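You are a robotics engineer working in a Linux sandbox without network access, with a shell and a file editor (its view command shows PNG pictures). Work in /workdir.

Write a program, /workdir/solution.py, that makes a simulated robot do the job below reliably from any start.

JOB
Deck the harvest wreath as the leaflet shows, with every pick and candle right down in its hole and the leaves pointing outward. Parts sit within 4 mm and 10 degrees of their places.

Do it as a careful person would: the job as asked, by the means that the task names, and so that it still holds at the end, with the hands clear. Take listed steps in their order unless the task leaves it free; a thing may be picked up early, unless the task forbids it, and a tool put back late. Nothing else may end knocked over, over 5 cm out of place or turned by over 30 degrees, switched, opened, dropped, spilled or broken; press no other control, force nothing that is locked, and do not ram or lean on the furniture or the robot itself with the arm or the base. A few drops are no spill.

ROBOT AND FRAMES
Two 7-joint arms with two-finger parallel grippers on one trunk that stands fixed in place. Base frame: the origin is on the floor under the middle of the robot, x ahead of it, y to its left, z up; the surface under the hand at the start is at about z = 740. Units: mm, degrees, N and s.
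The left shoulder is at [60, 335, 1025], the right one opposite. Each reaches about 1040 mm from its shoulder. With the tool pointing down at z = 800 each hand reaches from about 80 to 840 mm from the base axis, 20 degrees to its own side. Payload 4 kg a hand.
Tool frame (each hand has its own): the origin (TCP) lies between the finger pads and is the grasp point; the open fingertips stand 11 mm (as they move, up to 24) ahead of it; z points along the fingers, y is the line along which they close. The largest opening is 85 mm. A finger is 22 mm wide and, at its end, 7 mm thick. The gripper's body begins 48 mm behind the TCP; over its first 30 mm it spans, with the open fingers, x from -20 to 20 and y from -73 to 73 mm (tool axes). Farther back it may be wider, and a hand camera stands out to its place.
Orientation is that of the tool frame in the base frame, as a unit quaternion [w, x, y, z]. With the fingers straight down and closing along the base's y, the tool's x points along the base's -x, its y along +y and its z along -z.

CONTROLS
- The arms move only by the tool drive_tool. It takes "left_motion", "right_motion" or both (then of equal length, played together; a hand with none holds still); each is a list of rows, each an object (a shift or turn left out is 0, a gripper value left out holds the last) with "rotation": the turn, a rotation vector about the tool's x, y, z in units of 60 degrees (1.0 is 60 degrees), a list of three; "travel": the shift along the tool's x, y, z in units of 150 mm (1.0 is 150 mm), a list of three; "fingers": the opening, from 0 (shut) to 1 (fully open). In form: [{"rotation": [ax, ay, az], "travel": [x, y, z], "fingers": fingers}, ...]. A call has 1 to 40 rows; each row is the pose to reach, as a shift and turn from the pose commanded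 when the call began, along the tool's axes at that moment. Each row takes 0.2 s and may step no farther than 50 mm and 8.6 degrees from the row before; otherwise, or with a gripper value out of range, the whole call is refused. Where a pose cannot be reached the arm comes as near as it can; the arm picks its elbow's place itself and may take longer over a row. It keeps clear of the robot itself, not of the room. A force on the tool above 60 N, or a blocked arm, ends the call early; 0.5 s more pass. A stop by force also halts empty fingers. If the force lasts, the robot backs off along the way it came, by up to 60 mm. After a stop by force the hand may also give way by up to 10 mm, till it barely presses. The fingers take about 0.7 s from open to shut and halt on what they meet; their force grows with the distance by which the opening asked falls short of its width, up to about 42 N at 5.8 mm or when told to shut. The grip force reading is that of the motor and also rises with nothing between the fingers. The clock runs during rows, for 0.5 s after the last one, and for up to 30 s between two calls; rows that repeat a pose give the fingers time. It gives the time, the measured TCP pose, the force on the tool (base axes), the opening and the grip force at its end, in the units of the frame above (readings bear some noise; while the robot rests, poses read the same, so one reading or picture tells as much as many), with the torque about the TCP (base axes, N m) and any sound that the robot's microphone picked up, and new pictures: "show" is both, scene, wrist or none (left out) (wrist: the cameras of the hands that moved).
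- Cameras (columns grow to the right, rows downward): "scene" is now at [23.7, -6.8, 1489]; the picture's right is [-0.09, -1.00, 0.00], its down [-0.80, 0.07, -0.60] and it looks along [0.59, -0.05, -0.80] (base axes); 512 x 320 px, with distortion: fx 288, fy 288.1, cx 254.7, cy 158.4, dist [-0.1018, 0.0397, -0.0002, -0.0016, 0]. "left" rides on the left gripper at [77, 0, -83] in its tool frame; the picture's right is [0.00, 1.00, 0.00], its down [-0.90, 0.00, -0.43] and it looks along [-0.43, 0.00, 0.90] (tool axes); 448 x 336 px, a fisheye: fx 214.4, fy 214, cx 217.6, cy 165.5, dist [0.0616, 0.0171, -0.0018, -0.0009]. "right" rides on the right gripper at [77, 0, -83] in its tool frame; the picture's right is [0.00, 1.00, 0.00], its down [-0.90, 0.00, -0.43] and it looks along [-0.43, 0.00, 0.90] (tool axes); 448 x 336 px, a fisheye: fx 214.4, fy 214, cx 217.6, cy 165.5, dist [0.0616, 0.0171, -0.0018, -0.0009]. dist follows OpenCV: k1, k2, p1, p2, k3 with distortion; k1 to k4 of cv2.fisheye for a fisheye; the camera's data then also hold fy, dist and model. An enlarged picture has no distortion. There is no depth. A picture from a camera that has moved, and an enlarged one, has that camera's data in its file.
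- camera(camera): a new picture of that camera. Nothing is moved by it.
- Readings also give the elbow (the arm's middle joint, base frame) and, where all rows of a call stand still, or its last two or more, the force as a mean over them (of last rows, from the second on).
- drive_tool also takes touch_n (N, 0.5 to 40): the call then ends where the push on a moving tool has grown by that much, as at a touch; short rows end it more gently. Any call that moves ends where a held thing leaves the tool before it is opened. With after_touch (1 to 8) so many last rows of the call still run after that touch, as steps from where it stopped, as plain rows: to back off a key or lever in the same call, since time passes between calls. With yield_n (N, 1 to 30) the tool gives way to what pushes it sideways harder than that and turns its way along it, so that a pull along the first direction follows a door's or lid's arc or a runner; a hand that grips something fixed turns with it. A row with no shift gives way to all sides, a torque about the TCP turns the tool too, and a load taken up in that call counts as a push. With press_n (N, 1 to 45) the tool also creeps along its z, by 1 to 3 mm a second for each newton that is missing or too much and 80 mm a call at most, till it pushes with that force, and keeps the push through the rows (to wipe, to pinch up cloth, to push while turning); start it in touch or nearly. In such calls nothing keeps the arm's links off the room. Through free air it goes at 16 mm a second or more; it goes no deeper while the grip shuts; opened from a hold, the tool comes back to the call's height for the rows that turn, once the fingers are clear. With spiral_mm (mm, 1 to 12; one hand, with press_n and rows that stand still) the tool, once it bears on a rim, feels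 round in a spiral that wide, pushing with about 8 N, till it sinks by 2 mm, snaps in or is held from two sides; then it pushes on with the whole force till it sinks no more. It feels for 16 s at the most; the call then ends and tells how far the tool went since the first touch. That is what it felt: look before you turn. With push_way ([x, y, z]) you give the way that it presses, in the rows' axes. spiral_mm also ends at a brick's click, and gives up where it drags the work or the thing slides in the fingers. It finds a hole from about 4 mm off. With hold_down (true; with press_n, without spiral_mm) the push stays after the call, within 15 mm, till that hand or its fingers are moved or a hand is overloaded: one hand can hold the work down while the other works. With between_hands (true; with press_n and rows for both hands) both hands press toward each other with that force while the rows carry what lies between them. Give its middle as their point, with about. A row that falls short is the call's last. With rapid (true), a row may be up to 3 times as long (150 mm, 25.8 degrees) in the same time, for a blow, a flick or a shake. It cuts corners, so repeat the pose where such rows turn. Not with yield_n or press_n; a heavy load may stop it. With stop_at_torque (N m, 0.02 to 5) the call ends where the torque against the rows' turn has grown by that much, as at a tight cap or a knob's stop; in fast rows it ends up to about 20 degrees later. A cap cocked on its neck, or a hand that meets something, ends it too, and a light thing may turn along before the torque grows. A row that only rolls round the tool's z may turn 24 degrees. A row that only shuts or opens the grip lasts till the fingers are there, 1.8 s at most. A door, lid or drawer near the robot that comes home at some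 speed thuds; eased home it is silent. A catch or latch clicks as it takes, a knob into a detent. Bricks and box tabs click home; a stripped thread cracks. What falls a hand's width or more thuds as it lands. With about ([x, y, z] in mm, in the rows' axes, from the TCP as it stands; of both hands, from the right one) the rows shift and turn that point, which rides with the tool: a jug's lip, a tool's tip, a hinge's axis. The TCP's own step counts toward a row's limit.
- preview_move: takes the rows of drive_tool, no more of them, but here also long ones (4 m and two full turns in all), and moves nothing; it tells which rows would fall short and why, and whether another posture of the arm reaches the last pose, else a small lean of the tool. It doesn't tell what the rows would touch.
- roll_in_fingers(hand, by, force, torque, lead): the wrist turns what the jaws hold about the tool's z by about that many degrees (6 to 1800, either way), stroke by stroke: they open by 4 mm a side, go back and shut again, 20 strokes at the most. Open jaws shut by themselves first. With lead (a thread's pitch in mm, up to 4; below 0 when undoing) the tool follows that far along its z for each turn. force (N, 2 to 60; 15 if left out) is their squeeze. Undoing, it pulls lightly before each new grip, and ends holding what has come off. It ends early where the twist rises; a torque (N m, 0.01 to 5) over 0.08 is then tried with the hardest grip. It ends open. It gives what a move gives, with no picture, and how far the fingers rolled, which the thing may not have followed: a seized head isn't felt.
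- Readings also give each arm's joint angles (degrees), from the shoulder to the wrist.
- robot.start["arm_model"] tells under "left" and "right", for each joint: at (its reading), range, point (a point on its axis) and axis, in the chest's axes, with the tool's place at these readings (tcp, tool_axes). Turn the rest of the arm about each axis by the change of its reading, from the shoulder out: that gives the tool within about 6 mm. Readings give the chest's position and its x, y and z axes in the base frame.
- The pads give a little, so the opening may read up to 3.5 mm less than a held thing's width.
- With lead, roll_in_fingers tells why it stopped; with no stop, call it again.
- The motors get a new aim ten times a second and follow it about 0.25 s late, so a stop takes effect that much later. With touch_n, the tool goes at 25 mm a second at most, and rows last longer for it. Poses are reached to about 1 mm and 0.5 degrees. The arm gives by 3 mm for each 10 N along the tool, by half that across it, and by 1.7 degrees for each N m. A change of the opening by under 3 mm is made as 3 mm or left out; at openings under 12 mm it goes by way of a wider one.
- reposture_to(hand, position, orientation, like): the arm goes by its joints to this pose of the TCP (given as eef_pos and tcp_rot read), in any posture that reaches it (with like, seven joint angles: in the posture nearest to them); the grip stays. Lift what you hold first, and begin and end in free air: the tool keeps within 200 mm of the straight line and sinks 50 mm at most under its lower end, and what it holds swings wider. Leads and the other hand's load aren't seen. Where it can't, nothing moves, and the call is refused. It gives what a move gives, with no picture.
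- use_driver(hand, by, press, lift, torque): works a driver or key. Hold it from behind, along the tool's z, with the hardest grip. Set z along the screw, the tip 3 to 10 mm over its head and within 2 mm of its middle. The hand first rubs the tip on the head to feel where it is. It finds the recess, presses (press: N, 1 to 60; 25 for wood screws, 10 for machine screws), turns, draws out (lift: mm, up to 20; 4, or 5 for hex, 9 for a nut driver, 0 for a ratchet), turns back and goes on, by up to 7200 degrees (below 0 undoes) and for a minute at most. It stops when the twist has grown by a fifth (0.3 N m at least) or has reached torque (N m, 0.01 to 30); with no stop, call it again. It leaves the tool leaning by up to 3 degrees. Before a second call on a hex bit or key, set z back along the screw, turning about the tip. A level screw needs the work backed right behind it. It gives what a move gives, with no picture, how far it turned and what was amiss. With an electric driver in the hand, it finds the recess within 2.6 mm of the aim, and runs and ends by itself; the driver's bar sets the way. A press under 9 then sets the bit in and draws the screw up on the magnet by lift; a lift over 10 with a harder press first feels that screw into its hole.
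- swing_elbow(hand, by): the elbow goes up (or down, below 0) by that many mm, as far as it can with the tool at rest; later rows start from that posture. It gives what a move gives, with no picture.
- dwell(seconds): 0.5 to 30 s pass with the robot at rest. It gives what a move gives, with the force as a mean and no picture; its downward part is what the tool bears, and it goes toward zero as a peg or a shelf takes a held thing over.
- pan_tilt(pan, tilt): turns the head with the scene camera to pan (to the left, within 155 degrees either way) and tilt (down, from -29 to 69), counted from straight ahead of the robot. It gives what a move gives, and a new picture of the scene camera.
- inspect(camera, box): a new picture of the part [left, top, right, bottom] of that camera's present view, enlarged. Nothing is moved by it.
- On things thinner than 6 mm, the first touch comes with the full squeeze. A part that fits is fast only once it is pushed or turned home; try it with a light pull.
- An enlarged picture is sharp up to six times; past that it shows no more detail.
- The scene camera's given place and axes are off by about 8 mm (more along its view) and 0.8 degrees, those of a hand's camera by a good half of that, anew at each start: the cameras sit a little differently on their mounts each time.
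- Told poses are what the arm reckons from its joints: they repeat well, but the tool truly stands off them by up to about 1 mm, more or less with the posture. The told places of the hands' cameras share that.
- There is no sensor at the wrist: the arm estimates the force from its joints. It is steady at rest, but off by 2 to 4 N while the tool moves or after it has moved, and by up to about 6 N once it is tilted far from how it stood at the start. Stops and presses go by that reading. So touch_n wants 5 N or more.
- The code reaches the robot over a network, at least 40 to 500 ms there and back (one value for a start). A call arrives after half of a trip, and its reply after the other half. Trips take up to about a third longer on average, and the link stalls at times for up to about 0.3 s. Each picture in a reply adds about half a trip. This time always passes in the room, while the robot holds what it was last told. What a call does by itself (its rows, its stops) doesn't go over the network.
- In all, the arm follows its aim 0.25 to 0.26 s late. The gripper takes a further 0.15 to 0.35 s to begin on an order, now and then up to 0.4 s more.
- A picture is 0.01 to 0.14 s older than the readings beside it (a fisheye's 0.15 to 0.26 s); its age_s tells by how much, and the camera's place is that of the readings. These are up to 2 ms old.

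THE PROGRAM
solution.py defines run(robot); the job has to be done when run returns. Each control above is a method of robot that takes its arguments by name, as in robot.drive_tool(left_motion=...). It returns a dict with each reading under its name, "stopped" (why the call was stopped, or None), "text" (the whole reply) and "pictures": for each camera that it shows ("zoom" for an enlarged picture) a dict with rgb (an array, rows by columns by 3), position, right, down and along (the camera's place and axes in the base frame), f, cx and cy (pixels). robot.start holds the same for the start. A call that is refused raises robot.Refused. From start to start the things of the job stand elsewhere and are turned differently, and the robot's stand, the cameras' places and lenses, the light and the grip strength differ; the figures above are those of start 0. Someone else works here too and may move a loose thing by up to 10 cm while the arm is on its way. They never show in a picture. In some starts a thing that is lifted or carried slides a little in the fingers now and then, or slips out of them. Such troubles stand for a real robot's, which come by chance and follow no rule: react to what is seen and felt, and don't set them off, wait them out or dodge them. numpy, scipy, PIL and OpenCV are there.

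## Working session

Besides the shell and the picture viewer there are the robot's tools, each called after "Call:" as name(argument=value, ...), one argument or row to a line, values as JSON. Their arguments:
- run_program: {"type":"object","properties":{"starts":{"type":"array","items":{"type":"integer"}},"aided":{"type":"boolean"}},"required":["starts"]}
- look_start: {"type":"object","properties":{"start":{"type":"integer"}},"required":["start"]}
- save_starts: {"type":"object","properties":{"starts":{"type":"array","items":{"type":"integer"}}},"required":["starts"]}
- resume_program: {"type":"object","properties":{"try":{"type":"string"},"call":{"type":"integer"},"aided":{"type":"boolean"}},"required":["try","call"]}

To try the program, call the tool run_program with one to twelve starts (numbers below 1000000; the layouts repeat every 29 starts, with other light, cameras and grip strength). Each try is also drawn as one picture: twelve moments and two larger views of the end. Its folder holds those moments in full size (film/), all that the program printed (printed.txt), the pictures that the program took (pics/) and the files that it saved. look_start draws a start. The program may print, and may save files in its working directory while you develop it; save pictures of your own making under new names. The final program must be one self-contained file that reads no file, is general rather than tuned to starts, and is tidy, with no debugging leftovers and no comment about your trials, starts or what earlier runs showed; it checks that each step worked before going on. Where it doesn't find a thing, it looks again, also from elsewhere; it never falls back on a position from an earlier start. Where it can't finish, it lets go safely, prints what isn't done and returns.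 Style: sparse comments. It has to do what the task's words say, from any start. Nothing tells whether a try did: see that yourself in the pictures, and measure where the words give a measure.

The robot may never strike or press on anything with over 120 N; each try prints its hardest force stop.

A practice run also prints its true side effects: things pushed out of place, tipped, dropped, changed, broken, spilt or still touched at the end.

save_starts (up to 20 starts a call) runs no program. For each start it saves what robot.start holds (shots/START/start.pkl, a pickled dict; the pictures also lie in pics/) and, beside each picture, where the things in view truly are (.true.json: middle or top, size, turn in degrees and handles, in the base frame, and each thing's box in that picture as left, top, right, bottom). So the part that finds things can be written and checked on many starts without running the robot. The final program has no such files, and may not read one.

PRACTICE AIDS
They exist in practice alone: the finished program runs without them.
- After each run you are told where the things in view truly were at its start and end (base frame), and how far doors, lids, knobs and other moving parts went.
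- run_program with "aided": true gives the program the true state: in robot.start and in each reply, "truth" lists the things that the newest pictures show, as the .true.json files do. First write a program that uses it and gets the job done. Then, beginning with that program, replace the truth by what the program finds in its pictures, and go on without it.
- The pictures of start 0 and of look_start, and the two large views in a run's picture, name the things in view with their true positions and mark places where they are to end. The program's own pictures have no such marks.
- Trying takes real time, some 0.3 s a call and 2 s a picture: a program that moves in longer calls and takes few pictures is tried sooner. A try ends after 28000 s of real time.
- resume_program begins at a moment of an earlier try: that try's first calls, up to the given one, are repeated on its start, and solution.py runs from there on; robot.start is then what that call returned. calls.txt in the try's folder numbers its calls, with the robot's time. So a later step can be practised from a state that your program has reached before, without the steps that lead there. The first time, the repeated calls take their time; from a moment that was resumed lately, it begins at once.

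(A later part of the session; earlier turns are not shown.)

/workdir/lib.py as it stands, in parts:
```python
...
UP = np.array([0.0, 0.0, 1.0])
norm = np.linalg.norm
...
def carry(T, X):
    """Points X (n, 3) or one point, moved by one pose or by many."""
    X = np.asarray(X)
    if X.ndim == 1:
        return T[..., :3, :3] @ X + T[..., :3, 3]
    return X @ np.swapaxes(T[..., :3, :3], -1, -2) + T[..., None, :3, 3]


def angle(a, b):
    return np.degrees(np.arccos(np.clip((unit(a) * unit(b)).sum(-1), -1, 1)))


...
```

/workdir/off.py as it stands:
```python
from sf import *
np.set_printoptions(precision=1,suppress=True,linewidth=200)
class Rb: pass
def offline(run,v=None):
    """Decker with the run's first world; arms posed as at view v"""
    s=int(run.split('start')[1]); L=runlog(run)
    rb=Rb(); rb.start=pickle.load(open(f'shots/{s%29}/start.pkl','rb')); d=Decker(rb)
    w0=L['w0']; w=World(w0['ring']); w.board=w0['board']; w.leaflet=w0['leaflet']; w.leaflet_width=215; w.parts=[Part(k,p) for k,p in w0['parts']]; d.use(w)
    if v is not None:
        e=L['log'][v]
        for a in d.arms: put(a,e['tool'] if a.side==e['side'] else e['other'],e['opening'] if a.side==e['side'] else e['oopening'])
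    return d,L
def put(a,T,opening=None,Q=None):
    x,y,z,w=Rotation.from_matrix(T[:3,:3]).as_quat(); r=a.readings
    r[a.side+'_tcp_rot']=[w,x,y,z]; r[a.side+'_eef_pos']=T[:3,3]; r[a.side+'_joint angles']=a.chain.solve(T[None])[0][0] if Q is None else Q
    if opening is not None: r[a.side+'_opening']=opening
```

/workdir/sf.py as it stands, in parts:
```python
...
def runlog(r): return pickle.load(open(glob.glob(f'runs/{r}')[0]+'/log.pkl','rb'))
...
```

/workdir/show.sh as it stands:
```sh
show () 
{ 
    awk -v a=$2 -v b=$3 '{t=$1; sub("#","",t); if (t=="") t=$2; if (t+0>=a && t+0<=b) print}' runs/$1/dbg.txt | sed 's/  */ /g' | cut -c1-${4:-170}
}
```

Call:
run_program(
  starts=[1006,1010,1011,1012,1013,1014,1015,1016,1017,1018,1019,1020],
  aided=true,
)

```text
start 1006: the program ran to its end; ended at 1116 s after 548 calls; force stops 0; side effects: none; picture: runs/036_start1006/film.png
truly, at the start (base frame, mm): vine wreath ring middle [702.0, -24.0, 762.0], turned -89.0 degrees; beeswax candle middle [738.0, 252.0, 792.0], turned -89.0 degrees; red leaf pick middle [569.0, 233.0, 754.0], turned 173.0 degrees; orange pumpkin pick middle [561.0, 133.0, 762.0], turned -66.0 degrees; pine cone pick middle [735.0, 167.0, 783.0], turned -89.0 degrees; beeswax candle middle [803.0, 253.0, 792.0], turned -89.0 degrees; yellow leaf pick middle [663.0, 268.0, 779.0], turned 1.0 degrees; white pumpkin pick middle [665.0, 166.0, 777.0], turned -89.0 degrees; pine cone pick middle [804.0, 168.0, 783.0], turned -89.0 degrees; beeswax candle middle [747.0, -298.0, 792.0], turned -89.0 degrees; red leaf pick middle [585.0, -359.0, 749.0], turned -86.0 degrees; orange pumpkin pick middle [541.0, -276.0, 766.0], turned 168.0 degrees; pine cone pick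 middle [740.0, -213.0, 783.0], turned -89.0 degrees; beeswax candle middle [812.0, -297.0, 792.0], turned -89.0 degrees; yellow leaf pick middle [672.0, -317.0, 779.0], turned -179.0 degrees; white pumpkin pick middle [676.0, -188.0, 775.0], turned -98.0 degrees
truly, at the end (base frame, mm): vine wreath ring middle [703.0, -24.0, 762.0], turned -89.0 degrees; beeswax candle middle [629.0, 47.0, 797.0], turned -122.0 degrees; red leaf pick middle [591.0, 20.0, 785.0], turned 69.0 degrees; orange pumpkin pick middle [601.0, -26.0, 783.0], turned -134.0 degrees; pine cone pick middle [662.0, 70.0, 789.0], turned -60.0 degrees; beeswax candle middle [774.0, 50.0, 797.0], turned -106.0 degrees; yellow leaf pick middle [748.0, 88.0, 784.0], turned -24.0 degrees; white pumpkin pick middle [700.0, 78.0, 783.0], turned 169.0 degrees; pine cone pick middle [797.0, 16.0, 789.0], turned -126.0 degrees; beeswax candle middle [632.0, -97.0, 797.0], turned -121.0 degrees; red leaf pick middle [815.0, -67.0, 784.0], turned -108.0 degrees; orange pumpkin pick middle [804.0, -22.0, 783.0], turned 128.0 degrees; pine cone pick middle [609.0, -64.0, 789.0], turned -31.0 degrees; beeswax candle middle [776.0, -95.0, 797.0], turned -56.0 degrees; yellow leaf pick middle [658.0, -135.0, 785.0], turned 156.0 degrees; white pumpkin pick middle [705.0, -126.0, 783.0], turned 71.0 degrees
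The wreath is decked.

start 1010: the program ran to its end; ended at 950 s after 542 calls; force stops 0; side effects: none; picture: runs/036_start1010/film.png
truly, at the start (base frame, mm): vine wreath ring middle [609.0, -67.0, 762.0], turned -92.0 degrees; beeswax candle middle [658.0, 207.0, 792.0], turned -92.0 degrees; red leaf pick middle [478.0, 247.0, 750.0], turned 20.0 degrees; orange pumpkin pick middle [413.0, 120.0, 766.0], turned -64.0 degrees; pine cone pick middle [650.0, 122.0, 783.0], turned -92.0 degrees; beeswax candle middle [723.0, 205.0, 792.0], turned -92.0 degrees; yellow leaf pick middle [583.0, 227.0, 779.0], turned -2.0 degrees; white pumpkin pick middle [580.0, 124.0, 777.0], turned -92.0 degrees; pine cone pick middle [720.0, 120.0, 783.0], turned -92.0 degrees; beeswax candle middle [641.0, -343.0, 792.0], turned -92.0 degrees; red leaf pick middle [459.0, -319.0, 749.0], turned -25.0 degrees; orange pumpkin pick middle [412.0, -189.0, 766.0], turned -171.0 degrees; pine cone pick middle [638.0, -258.0, 783.0], turned -92.0 degrees; beeswax candle middle [706.0, -345.0, 792.0], turned -92.0 degrees; yellow leaf pick middle [524.0, -401.0, 750.0], turned 126.0 degrees; white pumpkin pick middle [568.0, -256.0, 777.0], turned -92.0 degrees
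truly, at the end (base frame, mm): vine wreath ring middle [609.0, -67.0, 762.0], turned -92.0 degrees; beeswax candle middle [684.0, 2.0, 797.0], turned 159.0 degrees; red leaf pick middle [720.0, -116.0, 784.0], turned -114.0 degrees; orange pumpkin pick middle [711.0, -70.0, 783.0], turned 38.0 degrees; pine cone pick middle [573.0, 28.0, 789.0], turned -155.0 degrees; beeswax candle middle [539.0, 7.0, 797.0], turned -125.0 degrees; yellow leaf pick middle [661.0, 42.0, 784.0], turned -31.0 degrees; white pumpkin pick middle [612.0, 35.0, 783.0], turned -5.0 degrees; pine cone pick middle [705.0, -31.0, 789.0], turned -120.0 degrees; beeswax candle middle [535.0, -137.0, 797.0], turned -136.0 degrees; red leaf pick middle [499.0, -18.0, 784.0], turned 66.0 degrees; orange pumpkin pick middle [507.0, -64.0, 783.0], turned -129.0 degrees; pine cone pick middle [646.0, -162.0, 789.0], turned -132.0 degrees; beeswax candle middle [679.0, -141.0, 797.0], turned -82.0 degrees; yellow leaf pick middle [560.0, -177.0, 785.0], turned 157.0 degrees; white pumpkin pick middle [607.0, -169.0, 783.0], turned -79.0 degrees
Trying again, as the orange pumpkin slipped.
The wreath is decked.

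start 1011: the program ran to its end; ended at 1011 s after 531 calls; force stops 0; side effects: none; picture: runs/036_start1011/film.png
truly, at the start (base frame, mm): vine wreath ring middle [605.0, -65.0, 762.0], turned -90.0 degrees; beeswax candle middle [645.0, 210.0, 792.0], turned -90.0 degrees; red leaf pick middle [414.0, 256.0, 745.0], turned 23.0 degrees; orange pumpkin pick middle [418.0, 107.0, 766.0], turned 156.0 degrees; pine cone pick middle [640.0, 125.0, 783.0], turned -90.0 degrees; beeswax candle middle [710.0, 210.0, 792.0], turned -90.0 degrees; yellow leaf pick middle [570.0, 228.0, 779.0], turned 0.0 degrees; white pumpkin pick middle [559.0, 154.0, 775.0], turned 150.0 degrees; pine cone pick middle [710.0, 125.0, 783.0], turned -90.0 degrees; beeswax candle middle [645.0, -340.0, 792.0], turned -90.0 degrees; red leaf pick middle [420.0, -430.0, 745.0], turned 180.0 degrees; orange pumpkin pick middle [459.0, -314.0, 766.0], turned -172.0 degrees; pine cone pick middle [640.0, -255.0, 783.0], turned -90.0 degrees; beeswax candle middle [710.0, -340.0, 792.0], turned -90.0 degrees; yellow leaf pick middle [572.0, -432.0, 755.0], turned -45.0 degrees; white pumpkin pick middle [570.0, -255.0, 777.0], turned -90.0 degrees
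truly, at the end (base frame, mm): vine wreath ring middle [605.0, -65.0, 762.0], turned -90.0 degrees; beeswax candle middle [677.0, 7.0, 797.0], turned -45.0 degrees; red leaf pick middle [717.0, -111.0, 784.0], turned -114.0 degrees; orange pumpkin pick middle [503.0, -65.0, 783.0], turned -109.0 degrees; pine cone pick middle [699.0, -26.0, 789.0], turned -22.0 degrees; beeswax candle middle [533.0, 7.0, 797.0], turned -118.0 degrees; yellow leaf pick middle [652.0, 47.0, 784.0], turned -24.0 degrees; white pumpkin pick middle [605.0, 37.0, 783.0], turned -113.0 degrees; pine cone pick middle [566.0, 29.0, 789.0], turned -125.0 degrees; beeswax candle middle [533.0, -136.0, 797.0], turned -25.0 degrees; red leaf pick middle [494.0, -18.0, 784.0], turned 66.0 degrees; orange pumpkin pick middle [707.0, -64.0, 783.0], turned 113.0 degrees; pine cone pick middle [645.0, -159.0, 789.0], turned -112.0 degrees; beeswax candle middle [678.0, -137.0, 797.0], turned -35.0 degrees; yellow leaf pick middle [559.0, -177.0, 784.0], turned 159.0 degrees; white pumpkin pick middle [606.0, -167.0, 783.0], turned -105.0 degrees
The wreath is decked.

start 1012: the program ran to its end; ended at 925 s after 516 calls; force stops 0; side effects: none; picture: runs/036_start1012/film.png
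truly, at the start (base frame, mm): vine wreath ring middle [605.0, -15.0, 762.0], turned -90.0 degrees; beeswax candle middle [645.0, 260.0, 792.0], turned -90.0 degrees; red leaf pick middle [489.0, 211.0, 763.0], turned -141.0 degrees; orange pumpkin pick middle [435.0, 121.0, 766.0], turned 161.0 degrees; pine cone pick middle [640.0, 175.0, 783.0], turned -90.0 degrees; beeswax candle middle [710.0, 260.0, 792.0], turned -90.0 degrees; yellow leaf pick middle [570.0, 278.0, 779.0], turned 0.0 degrees; white pumpkin pick middle [558.0, 204.0, 775.0], turned 11.0 degrees; pine cone pick middle [710.0, 175.0, 783.0], turned -90.0 degrees; beeswax candle middle [645.0, -290.0, 792.0], turned -90.0 degrees; red leaf pick middle [416.0, -364.0, 745.0], turned -168.0 degrees; orange pumpkin pick middle [446.0, -239.0, 766.0], turned -59.0 degrees; pine cone pick middle [640.0, -205.0, 783.0], turned -90.0 degrees; beeswax candle middle [710.0, -290.0, 792.0], turned -90.0 degrees; yellow leaf pick middle [552.0, -386.0, 745.0], turned -64.0 degrees; white pumpkin pick middle [568.0, -232.0, 775.0], turned -40.0 degrees
truly, at the end (base frame, mm): vine wreath ring middle [605.0, -15.0, 762.0], turned -90.0 degrees; beeswax candle middle [533.0, 57.0, 797.0], turned -36.0 degrees; red leaf pick middle [493.0, 31.0, 784.0], turned 69.0 degrees; orange pumpkin pick middle [503.0, -15.0, 783.0], turned 135.0 degrees; pine cone pick middle [566.0, 79.0, 789.0], turned 22.0 degrees; beeswax candle middle [677.0, 58.0, 797.0], turned 54.0 degrees; yellow leaf pick middle [653.0, 96.0, 784.0], turned -27.0 degrees; white pumpkin pick middle [605.0, 87.0, 783.0], turned 101.0 degrees; pine cone pick middle [699.0, 24.0, 789.0], turned -81.0 degrees; beeswax candle middle [533.0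, -87.0, 797.0], turned -125.0 degrees; red leaf pick middle [717.0, -61.0, 784.0], turned -112.0 degrees; orange pumpkin pick middle [707.0, -14.0, 783.0], turned -16.0 degrees; pine cone pick middle [511.0, -54.0, 789.0], turned -35.0 degrees; beeswax candle middle [678.0, -87.0, 797.0], turned -107.0 degrees; yellow leaf pick middle [559.0, -126.0, 784.0], turned 158.0 degrees; white pumpkin pick middle [606.0, -117.0, 783.0], turned -88.0 degrees
The wreath is decked.

start 1013: the program ran to its end; ended at 1230 s after 660 calls; force stops 0; side effects: none; picture: runs/036_start1013/film.png
truly, at the start (base frame, mm): vine wreath ring middle [620.0, -2.0, 762.0], turned 178.0 degrees; beeswax candle middle [645.0, 260.0, 792.0], turned -90.0 degrees; red leaf pick middle [411.0, 296.0, 745.0], turned 87.0 degrees; orange pumpkin pick middle [449.0, 172.0, 766.0], turned 105.0 degrees; pine cone pick middle [640.0, 175.0, 783.0], turned -90.0 degrees; beeswax candle middle [710.0, 260.0, 792.0], turned -90.0 degrees; yellow leaf pick middle [559.0, 266.0, 763.0], turned 172.0 degrees; white pumpkin pick middle [570.0, 175.0, 777.0], turned -90.0 degrees; pine cone pick middle [710.0, 175.0, 783.0], turned -90.0 degrees; beeswax candle middle [645.0, -290.0, 792.0], turned -90.0 degrees; red leaf pick middle [435.0, -336.0, 745.0], turned -161.0 degrees; orange pumpkin pick middle [473.0, -207.0, 775.0], turned -74.0 degrees; pine cone pick middle [665.0, -157.0, 765.0], turned -16.0 degrees; beeswax candle middle [710.0, -290.0, 792.0], turned -90.0 degrees; yellow leaf pick middle [537.0, -302.0, 763.0], turned 19.0 degrees; white pumpkin pick middle [570.0, -205.0, 777.0], turned -90.0 degrees
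truly, at the end (base frame, mm): vine wreath ring middle [620.0, -2.0, 762.0], turned 179.0 degrees; beeswax candle middle [694.0, 69.0, 797.0], turned -47.0 degrees; red leaf pick middle [730.0, -51.0, 785.0], turned -114.0 degrees; orange pumpkin pick middle [517.0, 0.0, 783.0], turned 24.0 degrees; pine cone pick middle [715.0, 35.0, 789.0], turned -42.0 degrees; beeswax candle middle [549.0, 72.0, 797.0], turned -97.0 degrees; yellow leaf pick middle [668.0, 108.0, 785.0], turned -24.0 degrees; white pumpkin pick middle [622.0, 101.0, 783.0], turned -125.0 degrees; pine cone pick middle [656.0, -97.0, 789.0], turned -116.0 degrees; beeswax candle middle [691.0, -75.0, 797.0], turned -119.0 degrees; red leaf pick middle [509.0, 47.0, 784.0], turned 66.0 degrees; orange pumpkin pick middle [722.0, -4.0, 783.0], turned -141.0 degrees; pine cone pick middle [583.0, 94.0, 789.0], turned -136.0 degrees; beeswax candle middle [546.0, -72.0, 797.0], turned 132.0 degrees; yellow leaf pick middle [571.0, -112.0, 785.0], turned 155.0 degrees; white pumpkin pick middle [618.0, -104.0, 783.0], turned -77.0 degrees
The wreath is decked.

start 1014: the program ran to its end; ended at 1113 s after 609 calls; force stops 0; side effects: none; picture: runs/036_start1014/film.png
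truly, at the start (base frame, mm): vine wreath ring middle [605.0, -15.0, 762.0], turned -90.0 degrees; beeswax candle middle [645.0, 260.0, 792.0], turned -90.0 degrees; red leaf pick middle [471.0, 269.0, 758.0], turned -148.0 degrees; orange pumpkin pick middle [425.0, 181.0, 759.0], turned -112.0 degrees; pine cone pick middle [640.0, 175.0, 783.0], turned -90.0 degrees; beeswax candle middle [710.0, 260.0, 792.0], turned -90.0 degrees; yellow leaf pick middle [570.0, 278.0, 779.0], turned 0.0 degrees; white pumpkin pick middle [566.0, 193.0, 777.0], turned -87.0 degrees; pine cone pick middle [757.0, 184.0, 761.0], turned 81.0 degrees; beeswax candle middle [645.0, -290.0, 792.0], turned -90.0 degrees; red leaf pick middle [548.0, -386.0, 745.0], turned -57.0 degrees; orange pumpkin pick middle [441.0, -225.0, 766.0], turned 23.0 degrees; pine cone pick middle [640.0, -205.0, 783.0], turned -90.0 degrees; beeswax candle middle [710.0, -290.0, 792.0], turned -90.0 degrees; yellow leaf pick middle [570.0, -308.0, 779.0], turned -180.0 degrees; white pumpkin pick middle [570.0, -205.0, 777.0], turned -90.0 degrees
truly, at the end (base frame, mm): vine wreath ring middle [605.0, -15.0, 762.0], turned -90.0 degrees; beeswax candle middle [678.0, 57.0, 797.0], turned -73.0 degrees; red leaf pick middle [495.0, 32.0, 785.0], turned 67.0 degrees; orange pumpkin pick middle [503.0, -15.0, 783.0], turned -134.0 degrees; pine cone pick middle [567.0, 80.0, 789.0], turned -97.0 degrees; beeswax candle middle [533.0, 58.0, 797.0], turned -119.0 degrees; yellow leaf pick middle [654.0, 96.0, 784.0], turned -28.0 degrees; white pumpkin pick middle [606.0, 88.0, 783.0], turned 4.0 degrees; pine cone pick middle [700.0, 24.0, 789.0], turned -27.0 degrees; beeswax candle middle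 [533.0, -86.0, 797.0], turned -28.0 degrees; red leaf pick middle [717.0, -61.0, 784.0], turned -111.0 degrees; orange pumpkin pick middle [707.0, -14.0, 783.0], turned 35.0 degrees; pine cone pick middle [511.0, -54.0, 789.0], turned 109.0 degrees; beeswax candle middle [677.0, -86.0, 797.0], turned -71.0 degrees; yellow leaf pick middle [559.0, -126.0, 784.0], turned 158.0 degrees; white pumpkin pick middle [605.0, -117.0, 783.0], turned -140.0 degrees
The wreath is decked.

start 1015: the program ran to its end; ended at 911 s after 509 calls; force stops 0; side effects: none; picture: runs/036_start1015/film.png
truly, at the start (base frame, mm): vine wreath ring middle [607.0, -6.0, 762.0], turned -90.0 degrees; beeswax candle middle [646.0, 269.0, 792.0], turned -90.0 degrees; red leaf pick middle [486.0, 261.0, 763.0], turned -33.0 degrees; orange pumpkin pick middle [410.0, 132.0, 766.0], turned -136.0 degrees; pine cone pick middle [641.0, 184.0, 783.0], turned -90.0 degrees; beeswax candle middle [711.0, 270.0, 792.0], turned -90.0 degrees; yellow leaf pick middle [571.0, 287.0, 779.0], turned 0.0 degrees; white pumpkin pick middle [571.0, 184.0, 777.0], turned -90.0 degrees; pine cone pick middle [711.0, 185.0, 783.0], turned -90.0 degrees; beeswax candle middle [647.0, -281.0, 792.0], turned -90.0 degrees; red leaf pick middle [422.0, -371.0, 745.0], turned 179.0 degrees; orange pumpkin pick middle [444.0, -218.0, 766.0], turned -117.0 degrees; pine cone pick middle [642.0, -196.0, 783.0], turned -90.0 degrees; beeswax candle middle [712.0, -280.0, 792.0], turned -90.0 degrees; yellow leaf pick middle [501.0, -357.0, 745.0], turned 98.0 degrees; white pumpkin pick middle [553.0, -151.0, 764.0], turned -178.0 degrees
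truly, at the end (base frame, mm): vine wreath ring middle [606.0, -6.0, 762.0], turned -90.0 degrees; beeswax candle middle [678.0, 66.0, 797.0], turned -139.0 degrees; red leaf pick middle [718.0, -51.0, 785.0], turned -112.0 degrees; orange pumpkin pick middle [504.0, -6.0, 783.0], turned -68.0 degrees; pine cone pick middle [566.0, 89.0, 789.0], turned 38.0 degrees; beeswax candle middle [534.0, 66.0, 797.0], turned -119.0 degrees; yellow leaf pick middle [653.0, 106.0, 784.0], turned -26.0 degrees; white pumpkin pick middle [606.0, 96.0, 783.0], turned -137.0 degrees; pine cone pick middle [700.0, 34.0, 789.0], turned -118.0 degrees; beeswax candle middle [534.0, -78.0, 797.0], turned 135.0 degrees; red leaf pick middle [496.0, 40.0, 785.0], turned 68.0 degrees; orange pumpkin pick middle [708.0, -5.0, 783.0], turned -164.0 degrees; pine cone pick middle [646.0, -100.0, 789.0], turned -97.0 degrees; beeswax candle middle [679.0, -77.0, 797.0], turned -116.0 degrees; yellow leaf pick middle [561.0, -118.0, 784.0], turned 159.0 degrees; white pumpkin pick middle [607.0, -108.0, 783.0], turned 169.0 degrees
The wreath is decked.

start 1016: the program ran to its end; ended at 928 s after 539 calls; force stops 0; side effects: none; picture: runs/036_start1016/film.png
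truly, at the start (base frame, mm): vine wreath ring middle [603.0, -7.0, 762.0], turned -90.0 degrees; beeswax candle middle [645.0, 267.0, 792.0], turned -90.0 degrees; red leaf pick middle [474.0, 232.0, 750.0], turned 112.0 degrees; orange pumpkin pick middle [401.0, 187.0, 766.0], turned 57.0 degrees; pine cone pick middle [640.0, 182.0, 783.0], turned -90.0 degrees; beeswax candle middle [710.0, 267.0, 792.0], turned -90.0 degrees; yellow leaf pick middle [570.0, 286.0, 779.0], turned 0.0 degrees; white pumpkin pick middle [570.0, 183.0, 777.0], turned -90.0 degrees; pine cone pick middle [710.0, 182.0, 783.0], turned -90.0 degrees; beeswax candle middle [641.0, -283.0, 792.0], turned -90.0 degrees; red leaf pick middle [535.0, -410.0, 745.0], turned -98.0 degrees; orange pumpkin pick middle [467.0, -233.0, 775.0], turned 149.0 degrees; pine cone pick middle [637.0, -198.0, 783.0], turned -90.0 degrees; beeswax candle middle [706.0, -283.0, 792.0], turned -90.0 degrees; yellow leaf pick middle [566.0, -300.0, 779.0], turned 180.0 degrees; white pumpkin pick middle [567.0, -197.0, 777.0], turned -90.0 degrees
truly, at the end (base frame, mm): vine wreath ring middle [603.0, -7.0, 762.0], turned -90.0 degrees; beeswax candle middle [531.0, 65.0, 797.0], turned -143.0 degrees; red leaf pick middle [714.0, -54.0, 785.0], turned -113.0 degrees; orange pumpkin pick middle [501.0, -7.0, 783.0], turned 117.0 degrees; pine cone pick middle [565.0, 87.0, 789.0], turned 29.0 degrees; beeswax candle middle [676.0, 64.0, 797.0], turned 168.0 degrees; yellow leaf pick middle [651.0, 103.0, 784.0], turned -26.0 degrees; white pumpkin pick middle [604.0, 95.0, 783.0], turned -96.0 degrees; pine cone pick middle [697.0, 31.0, 789.0], turned -137.0 degrees; beeswax candle middle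 [531.0, -78.0, 797.0], turned -7.0 degrees; red leaf pick middle [493.0, 40.0, 785.0], turned 66.0 degrees; orange pumpkin pick middle [705.0, -8.0, 783.0], turned 99.0 degrees; pine cone pick middle [509.0, -45.0, 789.0], turned -38.0 degrees; beeswax candle middle [675.0, -80.0, 797.0], turned -49.0 degrees; yellow leaf pick middle [557.0, -118.0, 785.0], turned 157.0 degrees; white pumpkin pick middle [603.0, -110.0, 783.0], turned -106.0 degrees
The wreath is decked.

start 1017: the program ran to its end; ended at 982 s after 499 calls; force stops 0; side effects: none; picture: runs/036_start1017/film.png
truly, at the start (base frame, mm): vine wreath ring middle [605.0, -15.0, 762.0], turned -90.0 degrees; beeswax candle middle [645.0, 260.0, 792.0], turned -90.0 degrees; red leaf pick middle [444.0, 243.0, 749.0], turned -131.0 degrees; orange pumpkin pick middle [439.0, 135.0, 766.0], turned -156.0 degrees; pine cone pick middle [640.0, 175.0, 783.0], turned -90.0 degrees; beeswax candle middle [710.0, 260.0, 792.0], turned -90.0 degrees; yellow leaf pick middle [561.0, 262.0, 772.0], turned 173.0 degrees; white pumpkin pick middle [549.0, 194.0, 776.0], turned -30.0 degrees; pine cone pick middle [710.0, 175.0, 783.0], turned -90.0 degrees; beeswax candle middle [645.0, -290.0, 792.0], turned -90.0 degrees; red leaf pick middle [430.0, -351.0, 745.0], turned -107.0 degrees; orange pumpkin pick middle [458.0, -243.0, 766.0], turned -126.0 degrees; pine cone pick middle [640.0, -205.0, 783.0], turned -90.0 degrees; beeswax candle middle [710.0, -290.0, 792.0], turned -90.0 degrees; yellow leaf pick middle [570.0, -308.0, 779.0], turned -180.0 degrees; white pumpkin pick middle [585.0, -186.0, 777.0], turned -115.0 degrees
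truly, at the end (base frame, mm): vine wreath ring middle [605.0, -15.0, 762.0], turned -90.0 degrees; beeswax candle middle [678.0, 57.0, 797.0], turned 10.0 degrees; red leaf pick middle [717.0, -60.0, 784.0], turned -110.0 degrees; orange pumpkin pick middle [503.0, -16.0, 783.0], turned -58.0 degrees; pine cone pick middle [566.0, 79.0, 789.0], turned 22.0 degrees; beeswax candle middle [533.0, 57.0, 797.0], turned -38.0 degrees; yellow leaf pick middle [651.0, 96.0, 785.0], turned -23.0 degrees; white pumpkin pick middle [605.0, 87.0, 783.0], turned -7.0 degrees; pine cone pick middle [700.0, 24.0, 789.0], turned -89.0 degrees; beeswax candle middle [533.0, -87.0, 797.0], turned -37.0 degrees; red leaf pick middle [493.0, 31.0, 784.0], turned 68.0 degrees; orange pumpkin pick middle [707.0, -15.0, 783.0], turned -117.0 degrees; pine cone pick middle [644.0, -109.0, 789.0], turned -104.0 degrees; beeswax candle middle [678.0, -87.0, 797.0], turned -73.0 degrees; yellow leaf pick middle [558.0, -125.0, 785.0], turned 154.0 degrees; white pumpkin pick middle [606.0, -117.0, 783.0], turned -124.0 degrees
Trying again, as the yellow leaf has moved.
The wreath is decked.

start 1018: the program ran to its end; ended at 1001 s after 516 calls; force stops 0; side effects: none; picture: runs/036_start1018/film.png
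truly, at the start (base frame, mm): vine wreath ring middle [605.0, -15.0, 762.0], turned -90.0 degrees; beeswax candle middle [645.0, 260.0, 792.0], turned -90.0 degrees; red leaf pick middle [495.0, 244.0, 777.0], turned -116.0 degrees; orange pumpkin pick middle [474.0, 158.0, 775.0], turned 20.0 degrees; pine cone pick middle [640.0, 175.0, 783.0], turned -90.0 degrees; beeswax candle middle [710.0, 260.0, 792.0], turned -90.0 degrees; yellow leaf pick middle [570.0, 278.0, 779.0], turned 0.0 degrees; white pumpkin pick middle [570.0, 175.0, 777.0], turned -90.0 degrees; pine cone pick middle [710.0, 175.0, 783.0], turned -90.0 degrees; beeswax candle middle [645.0, -290.0, 792.0], turned -90.0 degrees; red leaf pick middle [489.0, -302.0, 763.0], turned 3.0 degrees; orange pumpkin pick middle [420.0, -225.0, 766.0], turned 161.0 degrees; pine cone pick middle [640.0, -205.0, 783.0], turned -90.0 degrees; beeswax candle middle [710.0, -290.0, 792.0], turned -90.0 degrees; yellow leaf pick middle [573.0, -382.0, 745.0], turned -80.0 degrees; white pumpkin pick middle [556.0, -185.0, 776.0], turned 65.0 degrees
truly, at the end (base frame, mm): vine wreath ring middle [605.0, -15.0, 762.0], turned -90.0 degrees; beeswax candle middle [533.0, 57.0, 797.0], turned -113.0 degrees; red leaf pick middle [494.0, 32.0, 785.0], turned 67.0 degrees; orange pumpkin pick middle [503.0, -15.0, 783.0], turned 20.0 degrees; pine cone pick middle [700.0, 24.0, 789.0], turned -37.0 degrees; beeswax candle middle [677.0, 57.0, 797.0], turned -170.0 degrees; yellow leaf pick middle [652.0, 97.0, 784.0], turned -25.0 degrees; white pumpkin pick middle [605.0, 88.0, 783.0], turned -89.0 degrees; pine cone pick middle [566.0, 79.0, 789.0], turned 13.0 degrees; beeswax candle middle [533.0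, -86.0, 797.0], turned -13.0 degrees; red leaf pick middle [717.0, -61.0, 784.0], turned -113.0 degrees; orange pumpkin pick middle [707.0, -14.0, 783.0], turned 91.0 degrees; pine cone pick middle [511.0, -54.0, 789.0], turned -55.0 degrees; beeswax candle middle [678.0, -87.0, 797.0], turned -70.0 degrees; yellow leaf pick middle [559.0, -126.0, 784.0], turned 157.0 degrees; white pumpkin pick middle [606.0, -117.0, 783.0], turned 21.0 degrees
Trying again, as the red leaf has moved.
The wreath is decked.

start 1019: the program ran to its end; ended at 1029 s after 581 calls; force stops 0; side effects: none; picture: runs/036_start1019/film.png
truly, at the start (base frame, mm): vine wreath ring middle [601.0, -33.0, 762.0], turned 85.0 degrees; beeswax candle middle [645.0, 260.0, 792.0], turned -90.0 degrees; red leaf pick middle [485.0, 311.0, 750.0], turned -2.0 degrees; orange pumpkin pick middle [500.0, 175.0, 777.0], turned -90.0 degrees; pine cone pick middle [640.0, 175.0, 783.0], turned -90.0 degrees; beeswax candle middle [710.0, 260.0, 792.0], turned -90.0 degrees; yellow leaf pick middle [576.0, 313.0, 750.0], turned -18.0 degrees; white pumpkin pick middle [558.0, 204.0, 775.0], turned 131.0 degrees; pine cone pick middle [738.0, 190.0, 781.0], turned 75.0 degrees; beeswax candle middle [645.0, -290.0, 792.0], turned -90.0 degrees; red leaf pick middle [447.0, -380.0, 745.0], turned 125.0 degrees; orange pumpkin pick middle [418.0, -175.0, 766.0], turned -110.0 degrees; pine cone pick middle [640.0, -205.0, 783.0], turned -90.0 degrees; beeswax candle middle [710.0, -290.0, 792.0], turned -90.0 degrees; yellow leaf pick middle [570.0, -308.0, 779.0], turned -180.0 degrees; white pumpkin pick middle [570.0, -205.0, 777.0], turned -90.0 degrees
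truly, at the end (base frame, mm): vine wreath ring middle [601.0, -33.0, 762.0], turned 85.0 degrees; beeswax candle middle [534.0, 45.0, 797.0], turned -139.0 degrees; red leaf pick middle [494.0, 22.0, 785.0], turned 64.0 degrees; orange pumpkin pick middle [499.0, -25.0, 783.0], turned -154.0 degrees; pine cone pick middle [570.0, 65.0, 789.0], turned 17.0 degrees; beeswax candle middle [678.0, 34.0, 797.0], turned 19.0 degrees; yellow leaf pick middle [547.0, -140.0, 785.0], turned 154.0 degrees; white pumpkin pick middle [609.0, 69.0, 783.0], turned -130.0 degrees; pine cone pick middle [698.0, -1.0, 789.0], turned 53.0 degrees; beeswax candle middle [523.0, -99.0, 797.0], turned 107.0 degrees; red leaf pick middle [709.0, -87.0, 785.0], turned -118.0 degrees; orange pumpkin pick middle [703.0, -40.0, 783.0], turned -68.0 degrees; pine cone pick middle [504.0, -64.0, 789.0], turned -66.0 degrees; beeswax candle middle [668.0, -110.0, 797.0], turned -108.0 degrees; yellow leaf pick middle [655.0, 75.0, 785.0], turned -26.0 degrees; white pumpkin pick middle [593.0, -135.0, 783.0], turned -82.0 degrees
The wreath is decked.

start 1020: the program ran to its end; ended at 920 s after 473 calls; force stops 0; side effects: none; picture: runs/036_start1020/film.png
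truly, at the start (base frame, mm): vine wreath ring middle [604.0, -4.0, 762.0], turned -93.0 degrees; beeswax candle middle [656.0, 269.0, 792.0], turned -93.0 degrees; red leaf pick middle [493.0, 284.0, 758.0], turned -6.0 degrees; orange pumpkin pick middle [429.0, 243.0, 759.0], turned 32.0 degrees; pine cone pick middle [647.0, 184.0, 783.0], turned -93.0 degrees; beeswax candle middle [721.0, 266.0, 792.0], turned -93.0 degrees; yellow leaf pick middle [582.0, 290.0, 779.0], turned -3.0 degrees; white pumpkin pick middle [577.0, 187.0, 777.0], turned -93.0 degrees; pine cone pick middle [717.0, 181.0, 783.0], turned -93.0 degrees; beeswax candle middle [631.0, -281.0, 792.0], turned -93.0 degrees; red leaf pick middle [490.0, -325.0, 749.0], turned -38.0 degrees; orange pumpkin pick middle [410.0, -206.0, 766.0], turned -9.0 degrees; pine cone pick middle [630.0, -196.0, 783.0], turned -93.0 degrees; beeswax candle middle [696.0, -284.0, 792.0], turned -93.0 degrees; yellow leaf pick middle [555.0, -295.0, 779.0], turned 177.0 degrees; white pumpkin pick middle [560.0, -192.0, 777.0], turned -93.0 degrees
truly, at the end (base frame, mm): vine wreath ring middle [603.0, -4.0, 762.0], turned -93.0 degrees; beeswax candle middle [679.0, 64.0, 797.0], turned -99.0 degrees; red leaf pick middle [494.0, 48.0, 784.0], turned 63.0 degrees; orange pumpkin pick middle [501.0, 0.0, 783.0], turned -77.0 degrees; pine cone pick middle [700.0, 31.0, 789.0], turned -72.0 degrees; beeswax candle middle [535.0, 71.0, 797.0], turned -122.0 degrees; yellow leaf pick middle [655.0, 105.0, 784.0], turned -26.0 degrees; white pumpkin pick middle [608.0, 98.0, 783.0], turned -125.0 degrees; pine cone pick middle [569.0, 92.0, 789.0], turned -82.0 degrees; beeswax candle middle [528.0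, -72.0, 797.0], turned -83.0 degrees; red leaf pick middle [712.0, -55.0, 785.0], turned -115.0 degrees; orange pumpkin pick middle [705.0, -8.0, 783.0], turned 14.0 degrees; pine cone pick middle [639.0, -100.0, 789.0], turned -118.0 degrees; beeswax candle middle [672.0, -79.0, 797.0], turned -69.0 degrees; yellow leaf pick middle [551.0, -113.0, 784.0], turned 150.0 degrees; white pumpkin pick middle [599.0, -106.0, 783.0], turned -86.0 degrees
The wreath is decked.
```

```bash
cd /workdir; python sm.py 036 -v; grep -E 'elbow|rise|no route' runs/036_*/dbg.txt | cut -c10-200
```

```text
1006(L20) t1112 pick19 rest3 meas4 miss0 reseat0 trouble0 lost0 | OK  leaves 4/5 -2/2 0/2 -2/5 dz 1 ring [703.0, -24.0] | The wreath is decked.
1010(L24) t948 pick18 rest1 meas2 miss0 reseat0 trouble1 lost0 | OK  leaves 0/5 2/4 0/5 -6/5 dz 1 ring [609.0, -67.0] | The wreath is decked.
      153 v21 f1 stop left stopped in row 6 (left hand): the held thing left the tool; the commanded pose is now the [412.5 120.42 804.
      155 v21 f1 TROUBLE the orange pumpkin slipped
      760 v94 f44 seat yellow 13 [ 1.96 -1.86 6.04] 0.79
1011(L25) t1009 pick17 rest1 meas3 miss0 reseat0 trouble0 lost0 | OK  leaves -2/5 2/5 -2/5 -2/5 dz 1 ring [605.0, -65.0] | The wreath is decked.
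1012(L26) t923 pick17 rest1 meas4 miss0 reseat0 trouble0 lost0 | OK  leaves 0/5 0/5 2/5 -4/5 dz 1 ring [605.0, -15.0] | The wreath is decked.
1013(L27) t1227 pick17 rest1 meas7 miss18 reseat0 trouble0 lost0 | OK  leaves 0/4 -2/4 0/5 0/3 dz 1 ring [620.0, -2.0] | The wreath is decked.
      531 v61 f29 rims [ 1 2 3 14 15] [ 1 3 13 14 15] 2.64
      537 v62 f30 insert 11 16.75 [0.21 0.49] [-0.9 -1.1 -0.3]
      585 v67 f34 insert 11 17.14 [0.14 0.49] [-0.1 -1.3 0.9]
      589 v67 f34 insert 11 17.14 [ 1.54 -0.21] [0.9 0.2 0.4]
      594 v67 f34 insert 11 17.24 [0.74 1.89] [ 0.7 -1.5 0.8]
      598 v67 f34 insert 11 17.24 [-0.76 1.29] [-0.1 0. 1.2]
      602 v67 f34 insert 11 16.24 [-0.36 -2.41] [ 0.4 -1.4 0.2]
      606 v67 f34 insert 11 17.04 [ 0.74 -1.51] [-0.9 -1.5 0.4]
      654 v72 f38 insert 11 17.12 [-0.49 0.19] [-0.2 -0.9 1.4]
      659 v72 f38 insert 11 17.12 [2.41 0.49] [-1.7 -0.9 0.1]
      663 v72 f38 insert 11 17.12 [0.21 1.79] [-0.2 -1.4 -0.1]
      667 v72 f38 insert 11 17.12 [-1.59 1.09] [ 0.5 -1.2 -0.8]
      672 v72 f38 insert 11 17.02 [-1.29 -1.11] [ 0.1 -1.8 0.5]
      676 v72 f38 insert 11 16.32 [ 0.51 -2.21] [-1. -1.7 -0.2]
      725 v77 f42 insert 11 17.01 [-0.41 -0.43] [-0.9 -1. 0.2]
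      729 v77 f42 insert 11 17.01 [2.19 0.27] [ 0. -1.2 0.6]
      733 v77 f42 insert 11 17.51 [0.39 2.17] [0. 0.4 1.2]
      737 v77 f42 insert 11 17.31 [-1.61 0.77] [-0.3 -0.2 0. ]
      742 v77 f42 insert 11 16.91 [-1.11 -1.53] [-0.2 -2. 0.8]
      777 v80 f44 rims [ 1 2 15] [ 1 2 14 15] 1.62
1014(L28) t1111 pick19 rest3 meas5 miss1 reseat0 trouble0 lost0 | OK  leaves 2/5 0/5 0/2 -6/5 dz 1 ring [605.0, -15.0] | The wreath is decked.
      289 v34 f10 rims [ 0 1 2 3 4 5 6 7 11 15] [ 1 3 4 5 6 7 11 15] 2.17
      296 v35 f11 insert 8 13.40 [-0.19 0.43] [-0.6 3.9 1.9]
      332 v39 f14 rims [ 9 10 11] [ 9 10 11] 4.31
      381 v46 f20 rims [ 0 1 13 14 15] [ 0 1 13 14 15] 2.96
      436 v55 f25 rims [ 1 2 3 5 6 7 9 10 11 13 14 15] [ 1 2 3 5 6 7 9 10 11 13 14 15] 2.34
      455 v57 f26 rims [1 2 3] [1 2 3 7] 2.41
      532 v65 f32 rims [ 9 10 11 13] [ 9 10 11 13] 1.56
      931 v103 f53 rims [] [6 9] 2.54
1015(L0) t909 pick17 rest1 meas3 miss1 reseat0 trouble0 lost0 | OK  leaves 0/4 2/5 0/1 -4/5 dz 1 ring [606.0, -6.0] | The wreath is decked.
      715 v86 f45 insert 9 2.70 [-0.05 0.25] [-1.4 -3.2 15.4]
1016(L1) t927 pick16 rest0 meas5 miss2 reseat0 trouble0 lost0 | OK  leaves 0/4 0/2 -2/3 -4/5 dz 1 ring [603.0, -7.0] | The wreath is decked.
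      604 v82 f41 insert 5 15.81 [ 0.65 -0.06] [0.8 0.6 1.7]
      772 v102 f54 insert 6 14.95 [ 0.11 -0.46] [ 0. 0.7 -0.1]
1017(L2) t978 pick17 rest0 meas4 miss0 reseat0 trouble1 lost0 | OK  leaves 2/5 -4/3 0/5 0/2 dz 1 ring [605.0, -15.0] | The wreath is decked.
      585 v71 f37 TROUBLE the yellow leaf has moved
1018(L3) t998 pick18 rest1 meas3 miss0 reseat0 trouble1 lost0 | OK  leaves 0/5 0/5 0/4 -2/5 dz 1 ring [605.0, -15.0] | The wreath is decked.
      546 v68 f34 TROUBLE the red leaf has moved
1019(L4) t1028 pick16 rest0 meas5 miss0 reseat0 trouble1 lost0 | OK  leaves 0/4 2/3 2/2 2/4 dz 0 ring [601.0, -33.0] | The wreath is decked.
      25 v3 f0 stop left REACH [ 546.1 -105.8 968.3]
      29 v3 f0 TROUBLE the left arm has no clear way
      489 v70 f26 own 0.47 0.10 0.11 [ 0.03 0.07 -0.08]
1020(L5) t917 pick16 rest0 meas2 miss0 reseat0 trouble0 lost0 | OK  leaves 0/2 -4/5 -2/5 0/5 dz 1 ring [603.0, -4.0] | The wreath is decked.
start1013/dbg.txt:  279 c 18 v35 f12   elbow right 100.28 [-37.  54. -76. 109.  52.  57.  92.]
start1016/dbg.txt:  243 c 16 v32 f10   elbow left 209.05 [-65.  80. -77. 132.   5.  22.  64.]
start1016/dbg.txt:  487 c 25 v67 f33   elbow left 89.78 [-36.  59. -71.  88.  47.  67.  53.]
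start1019/dbg.txt:   25 c  2 v3 f0   no route left [ 490.37 -147.23  921.48] [ 0.52  0.44 -0.73] (array([[  56.04,   64.24,  -33.4 ,   43.87,   67.55,   99.86, -145.72]]), array([17.14])) [32
start1019/dbg.txt:   25 c  2 v3 f0   rise left [ 546.1 -105.8  968.3] [ 54.  58.   9.  30.  13.  96. -46.] [ 32.   166.99] [ 32.   166.99]
start1019/dbg.txt:   25 c  2 v3 f0   elbow left 300 [ 54.  58.   9.  30.  13.  96. -46.]
start1019/dbg.txt:  648 c 29 v90 f40   elbow left 210.88 [-66.  90. -85.  85.  36.  76.  71.]
start1020/dbg.txt:  633 c 27 v71 f35   elbow left 94.58 [  0.  66. -74.  81.  63.  79. 130.]
```

```bash
cd /workdir && source show.sh; show 036_start1013 490 580 200 | grep -v stop; show 036_start1013 742 860 200 | grep -v stop; python - <<'EOF'
from off import *
L=runlog('036_start1013')
for h in L['held']:
    if 500<h['t']<860:
        tr=[t for t in (h['truth'] or []) if t['name'].startswith('pine')]
        P=h['tool']@h['pose']; c=carry(P,34.5*UP)
        t=min(tr,key=lambda t:norm(t['centre']-c)) if tr else None
        print(h['tag'],h['t'],h['f'],c,angle(P[:3,2],UP).round(1),P[:3,2].round(2),'tool',angle(h['tool'][:3,2],-UP).round(),None if t is None else (t['centre'],t['tilt']))
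EOF
```

```text
 516 c 24 v60 f26 measure [0.96 0.84 0.94] [0.44 2.52 1.28] 3.98
# 528 c 24 v60 f29 reposture right True [ 78. 60. 8. 76. 66. 72. -136.] [ 57. 65. -34. 76. 93. 98. -141.]
 531 c 24 v61 f29 rims [ 1 2 3 14 15] [ 1 3 13 14 15] 2.64
# 531 c 24 v62 f30 own 0.81 0.15 0.25 [-0.13 -0.15 -0.08]
 537 c 24 v62 f30 insert 11 16.75 [0.21 0.49] [-0.9 -1.1 -0.3]
# 558 c 24 v63 f30 reposture right True [ 5. 62. -83. 95. 62. 82. -7.] [ 16. 41. -47. 96. 34. 59. 16.]
 561 c 25 v65 f30 measure [0.88 0.98 0.88] [-0.04 0.49 -0.41] 0.90
# 576 c 25 v65 f33 reposture right True [ 80. 60. 11. 77. 64. 70. -136.] [ 57. 66. -34. 75. 94. 98. -141.]
# 580 c 25 v66 f33 rims [ 1 2 3 14 15] [ 1 3 13 14 15] 0.70
# 580 c 25 v67 f34 own 0.88 0.17 0.39 [-0.15 -0.23 -0.06]
 742 c 28 v77 f42 insert 11 16.91 [-1.11 -1.53] [-0.2 -2. 0.8]
# 746 c 28 v77 f42 insert 11 0.01 [ 1.89 -2.63] [ 1. -3.4 2.6]
# 753 c 28 v78 f43 confirm cone 0.82 [-0.12 -0.71 -0.05] 1.01
 753 c 28 v78 f43 PICK cone [640. 175.32 790.75] 0.00 left 10.00 [12.92] direct
# 764 c 28 v79 f44 confirm cone 0.97 [-0.05 0.14 0.07] 0.00
# 771 c 28 v79 f44 grip 33.20 [-1.6 1.7 0.2] [-0.32 -0.21 -0.01]
 777 c 29 v80 f44 rims [ 1 2 15] [ 1 2 14 15] 1.62
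# 777 c 29 v81 f45 own 1.00 0.06 0.03 [-0.02 0.04 -0.04]
# 783 c 29 v81 f45 insert 15 -0.91 [ 0.16 -0.58] [0.5 1. 0.6]
# 788 c 29 v82 f46 confirm cone 0.99 [-0.24 -0.71 0.27] 0.19
 788 c 29 v82 f46 PICK cone [709.56 175.63 789.39] 0.00 left 10.00 [12.37] direct
# 795 c 29 v83 f47 confirm cone 0.94 [ 0.01 -0.36 0.07] 0.00
# 801 c 29 v83 f47 grip 33.50 [-0.1 -0.3 1.9] [ 1.16 -0.36 -0.73]
# 809 c 29 v84 f47 rims [1 2 3] [1 2 3] 0.37
# 809 c 29 v85 f48 own 0.94 0.04 0.15 [ 0.02 0.08 -0.04]
# 827 c 29 v85 f48 reposture right True [-103. 21. -97. 99. 21. 84. 93.] [-43. 0. -13. 100. 0. 80. 119.]
# 842 c 29 v85 f48 insert 3 -0.27 [-0.11 0.7 ] [-2.6 2.4 1.2]
# 848 c 29 v86 f49 confirm cone 0.97 [-0.23 -0.18 0.45] 0.35
measure 516.3 26 [390.7  -1.1 860.9] 67.2 [0.9 0.1 0.4] tool 0.0 ([389.0, 0.0, 860.0], 69)
own 531.4 29 [505.  120.9 882.9] 0.4 [-0. -0.  1.] tool 67.0 ([505.0, 122.0, 881.0], 3)
measure 561.4 30 [390.8   0.9 860.8] 67.4 [-0.1  0.9  0.4] tool 0.0 ([390.0, -1.0, 860.0], 68)
own 579.6 33 [505.  123.2 883.3] 0.2 [ 0. -0.  1.] tool 67.0 ([505.0, 124.0, 881.0], 4)
measure 630.6 34 [391.    0.5 860.7] 67.3 [-0.1  0.9  0.4] tool 0.0 ([390.0, -1.0, 860.0], 69)
own 648.9 37 [504.1 122.3 882.8] 0.7 [-0. -0.  1.] tool 67.0 ([504.0, 123.0, 881.0], 5)
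measure 700.4 38 [390.1   1.1 861.2] 71.8 [-0.   0.9  0.3] tool 0.0 ([389.0, -1.0, 860.0], 72)
own 718.9 41 [502.4 124.9 882.9] 0.9 [-0. -0.  1.] tool 72.0 ([502.0, 125.0, 881.0], 3)
own 776.7 44 [705.7  49.1 882.9] 0.2 [ 0. -0.  1.] tool 10.0 ([706.0, 49.0, 882.0], 1)
own 809.0 47 [642.4 -90.3 883.1] 0.4 [0. 0. 1.] tool 10.0 ([643.0, -91.0, 883.0], 2)
```

```bash
cd /workdir && OMP_NUM_THREADS=1 python sf.py 036_start1013 f:25-33 v:60-62 4 320
```

```text
(no output)
```

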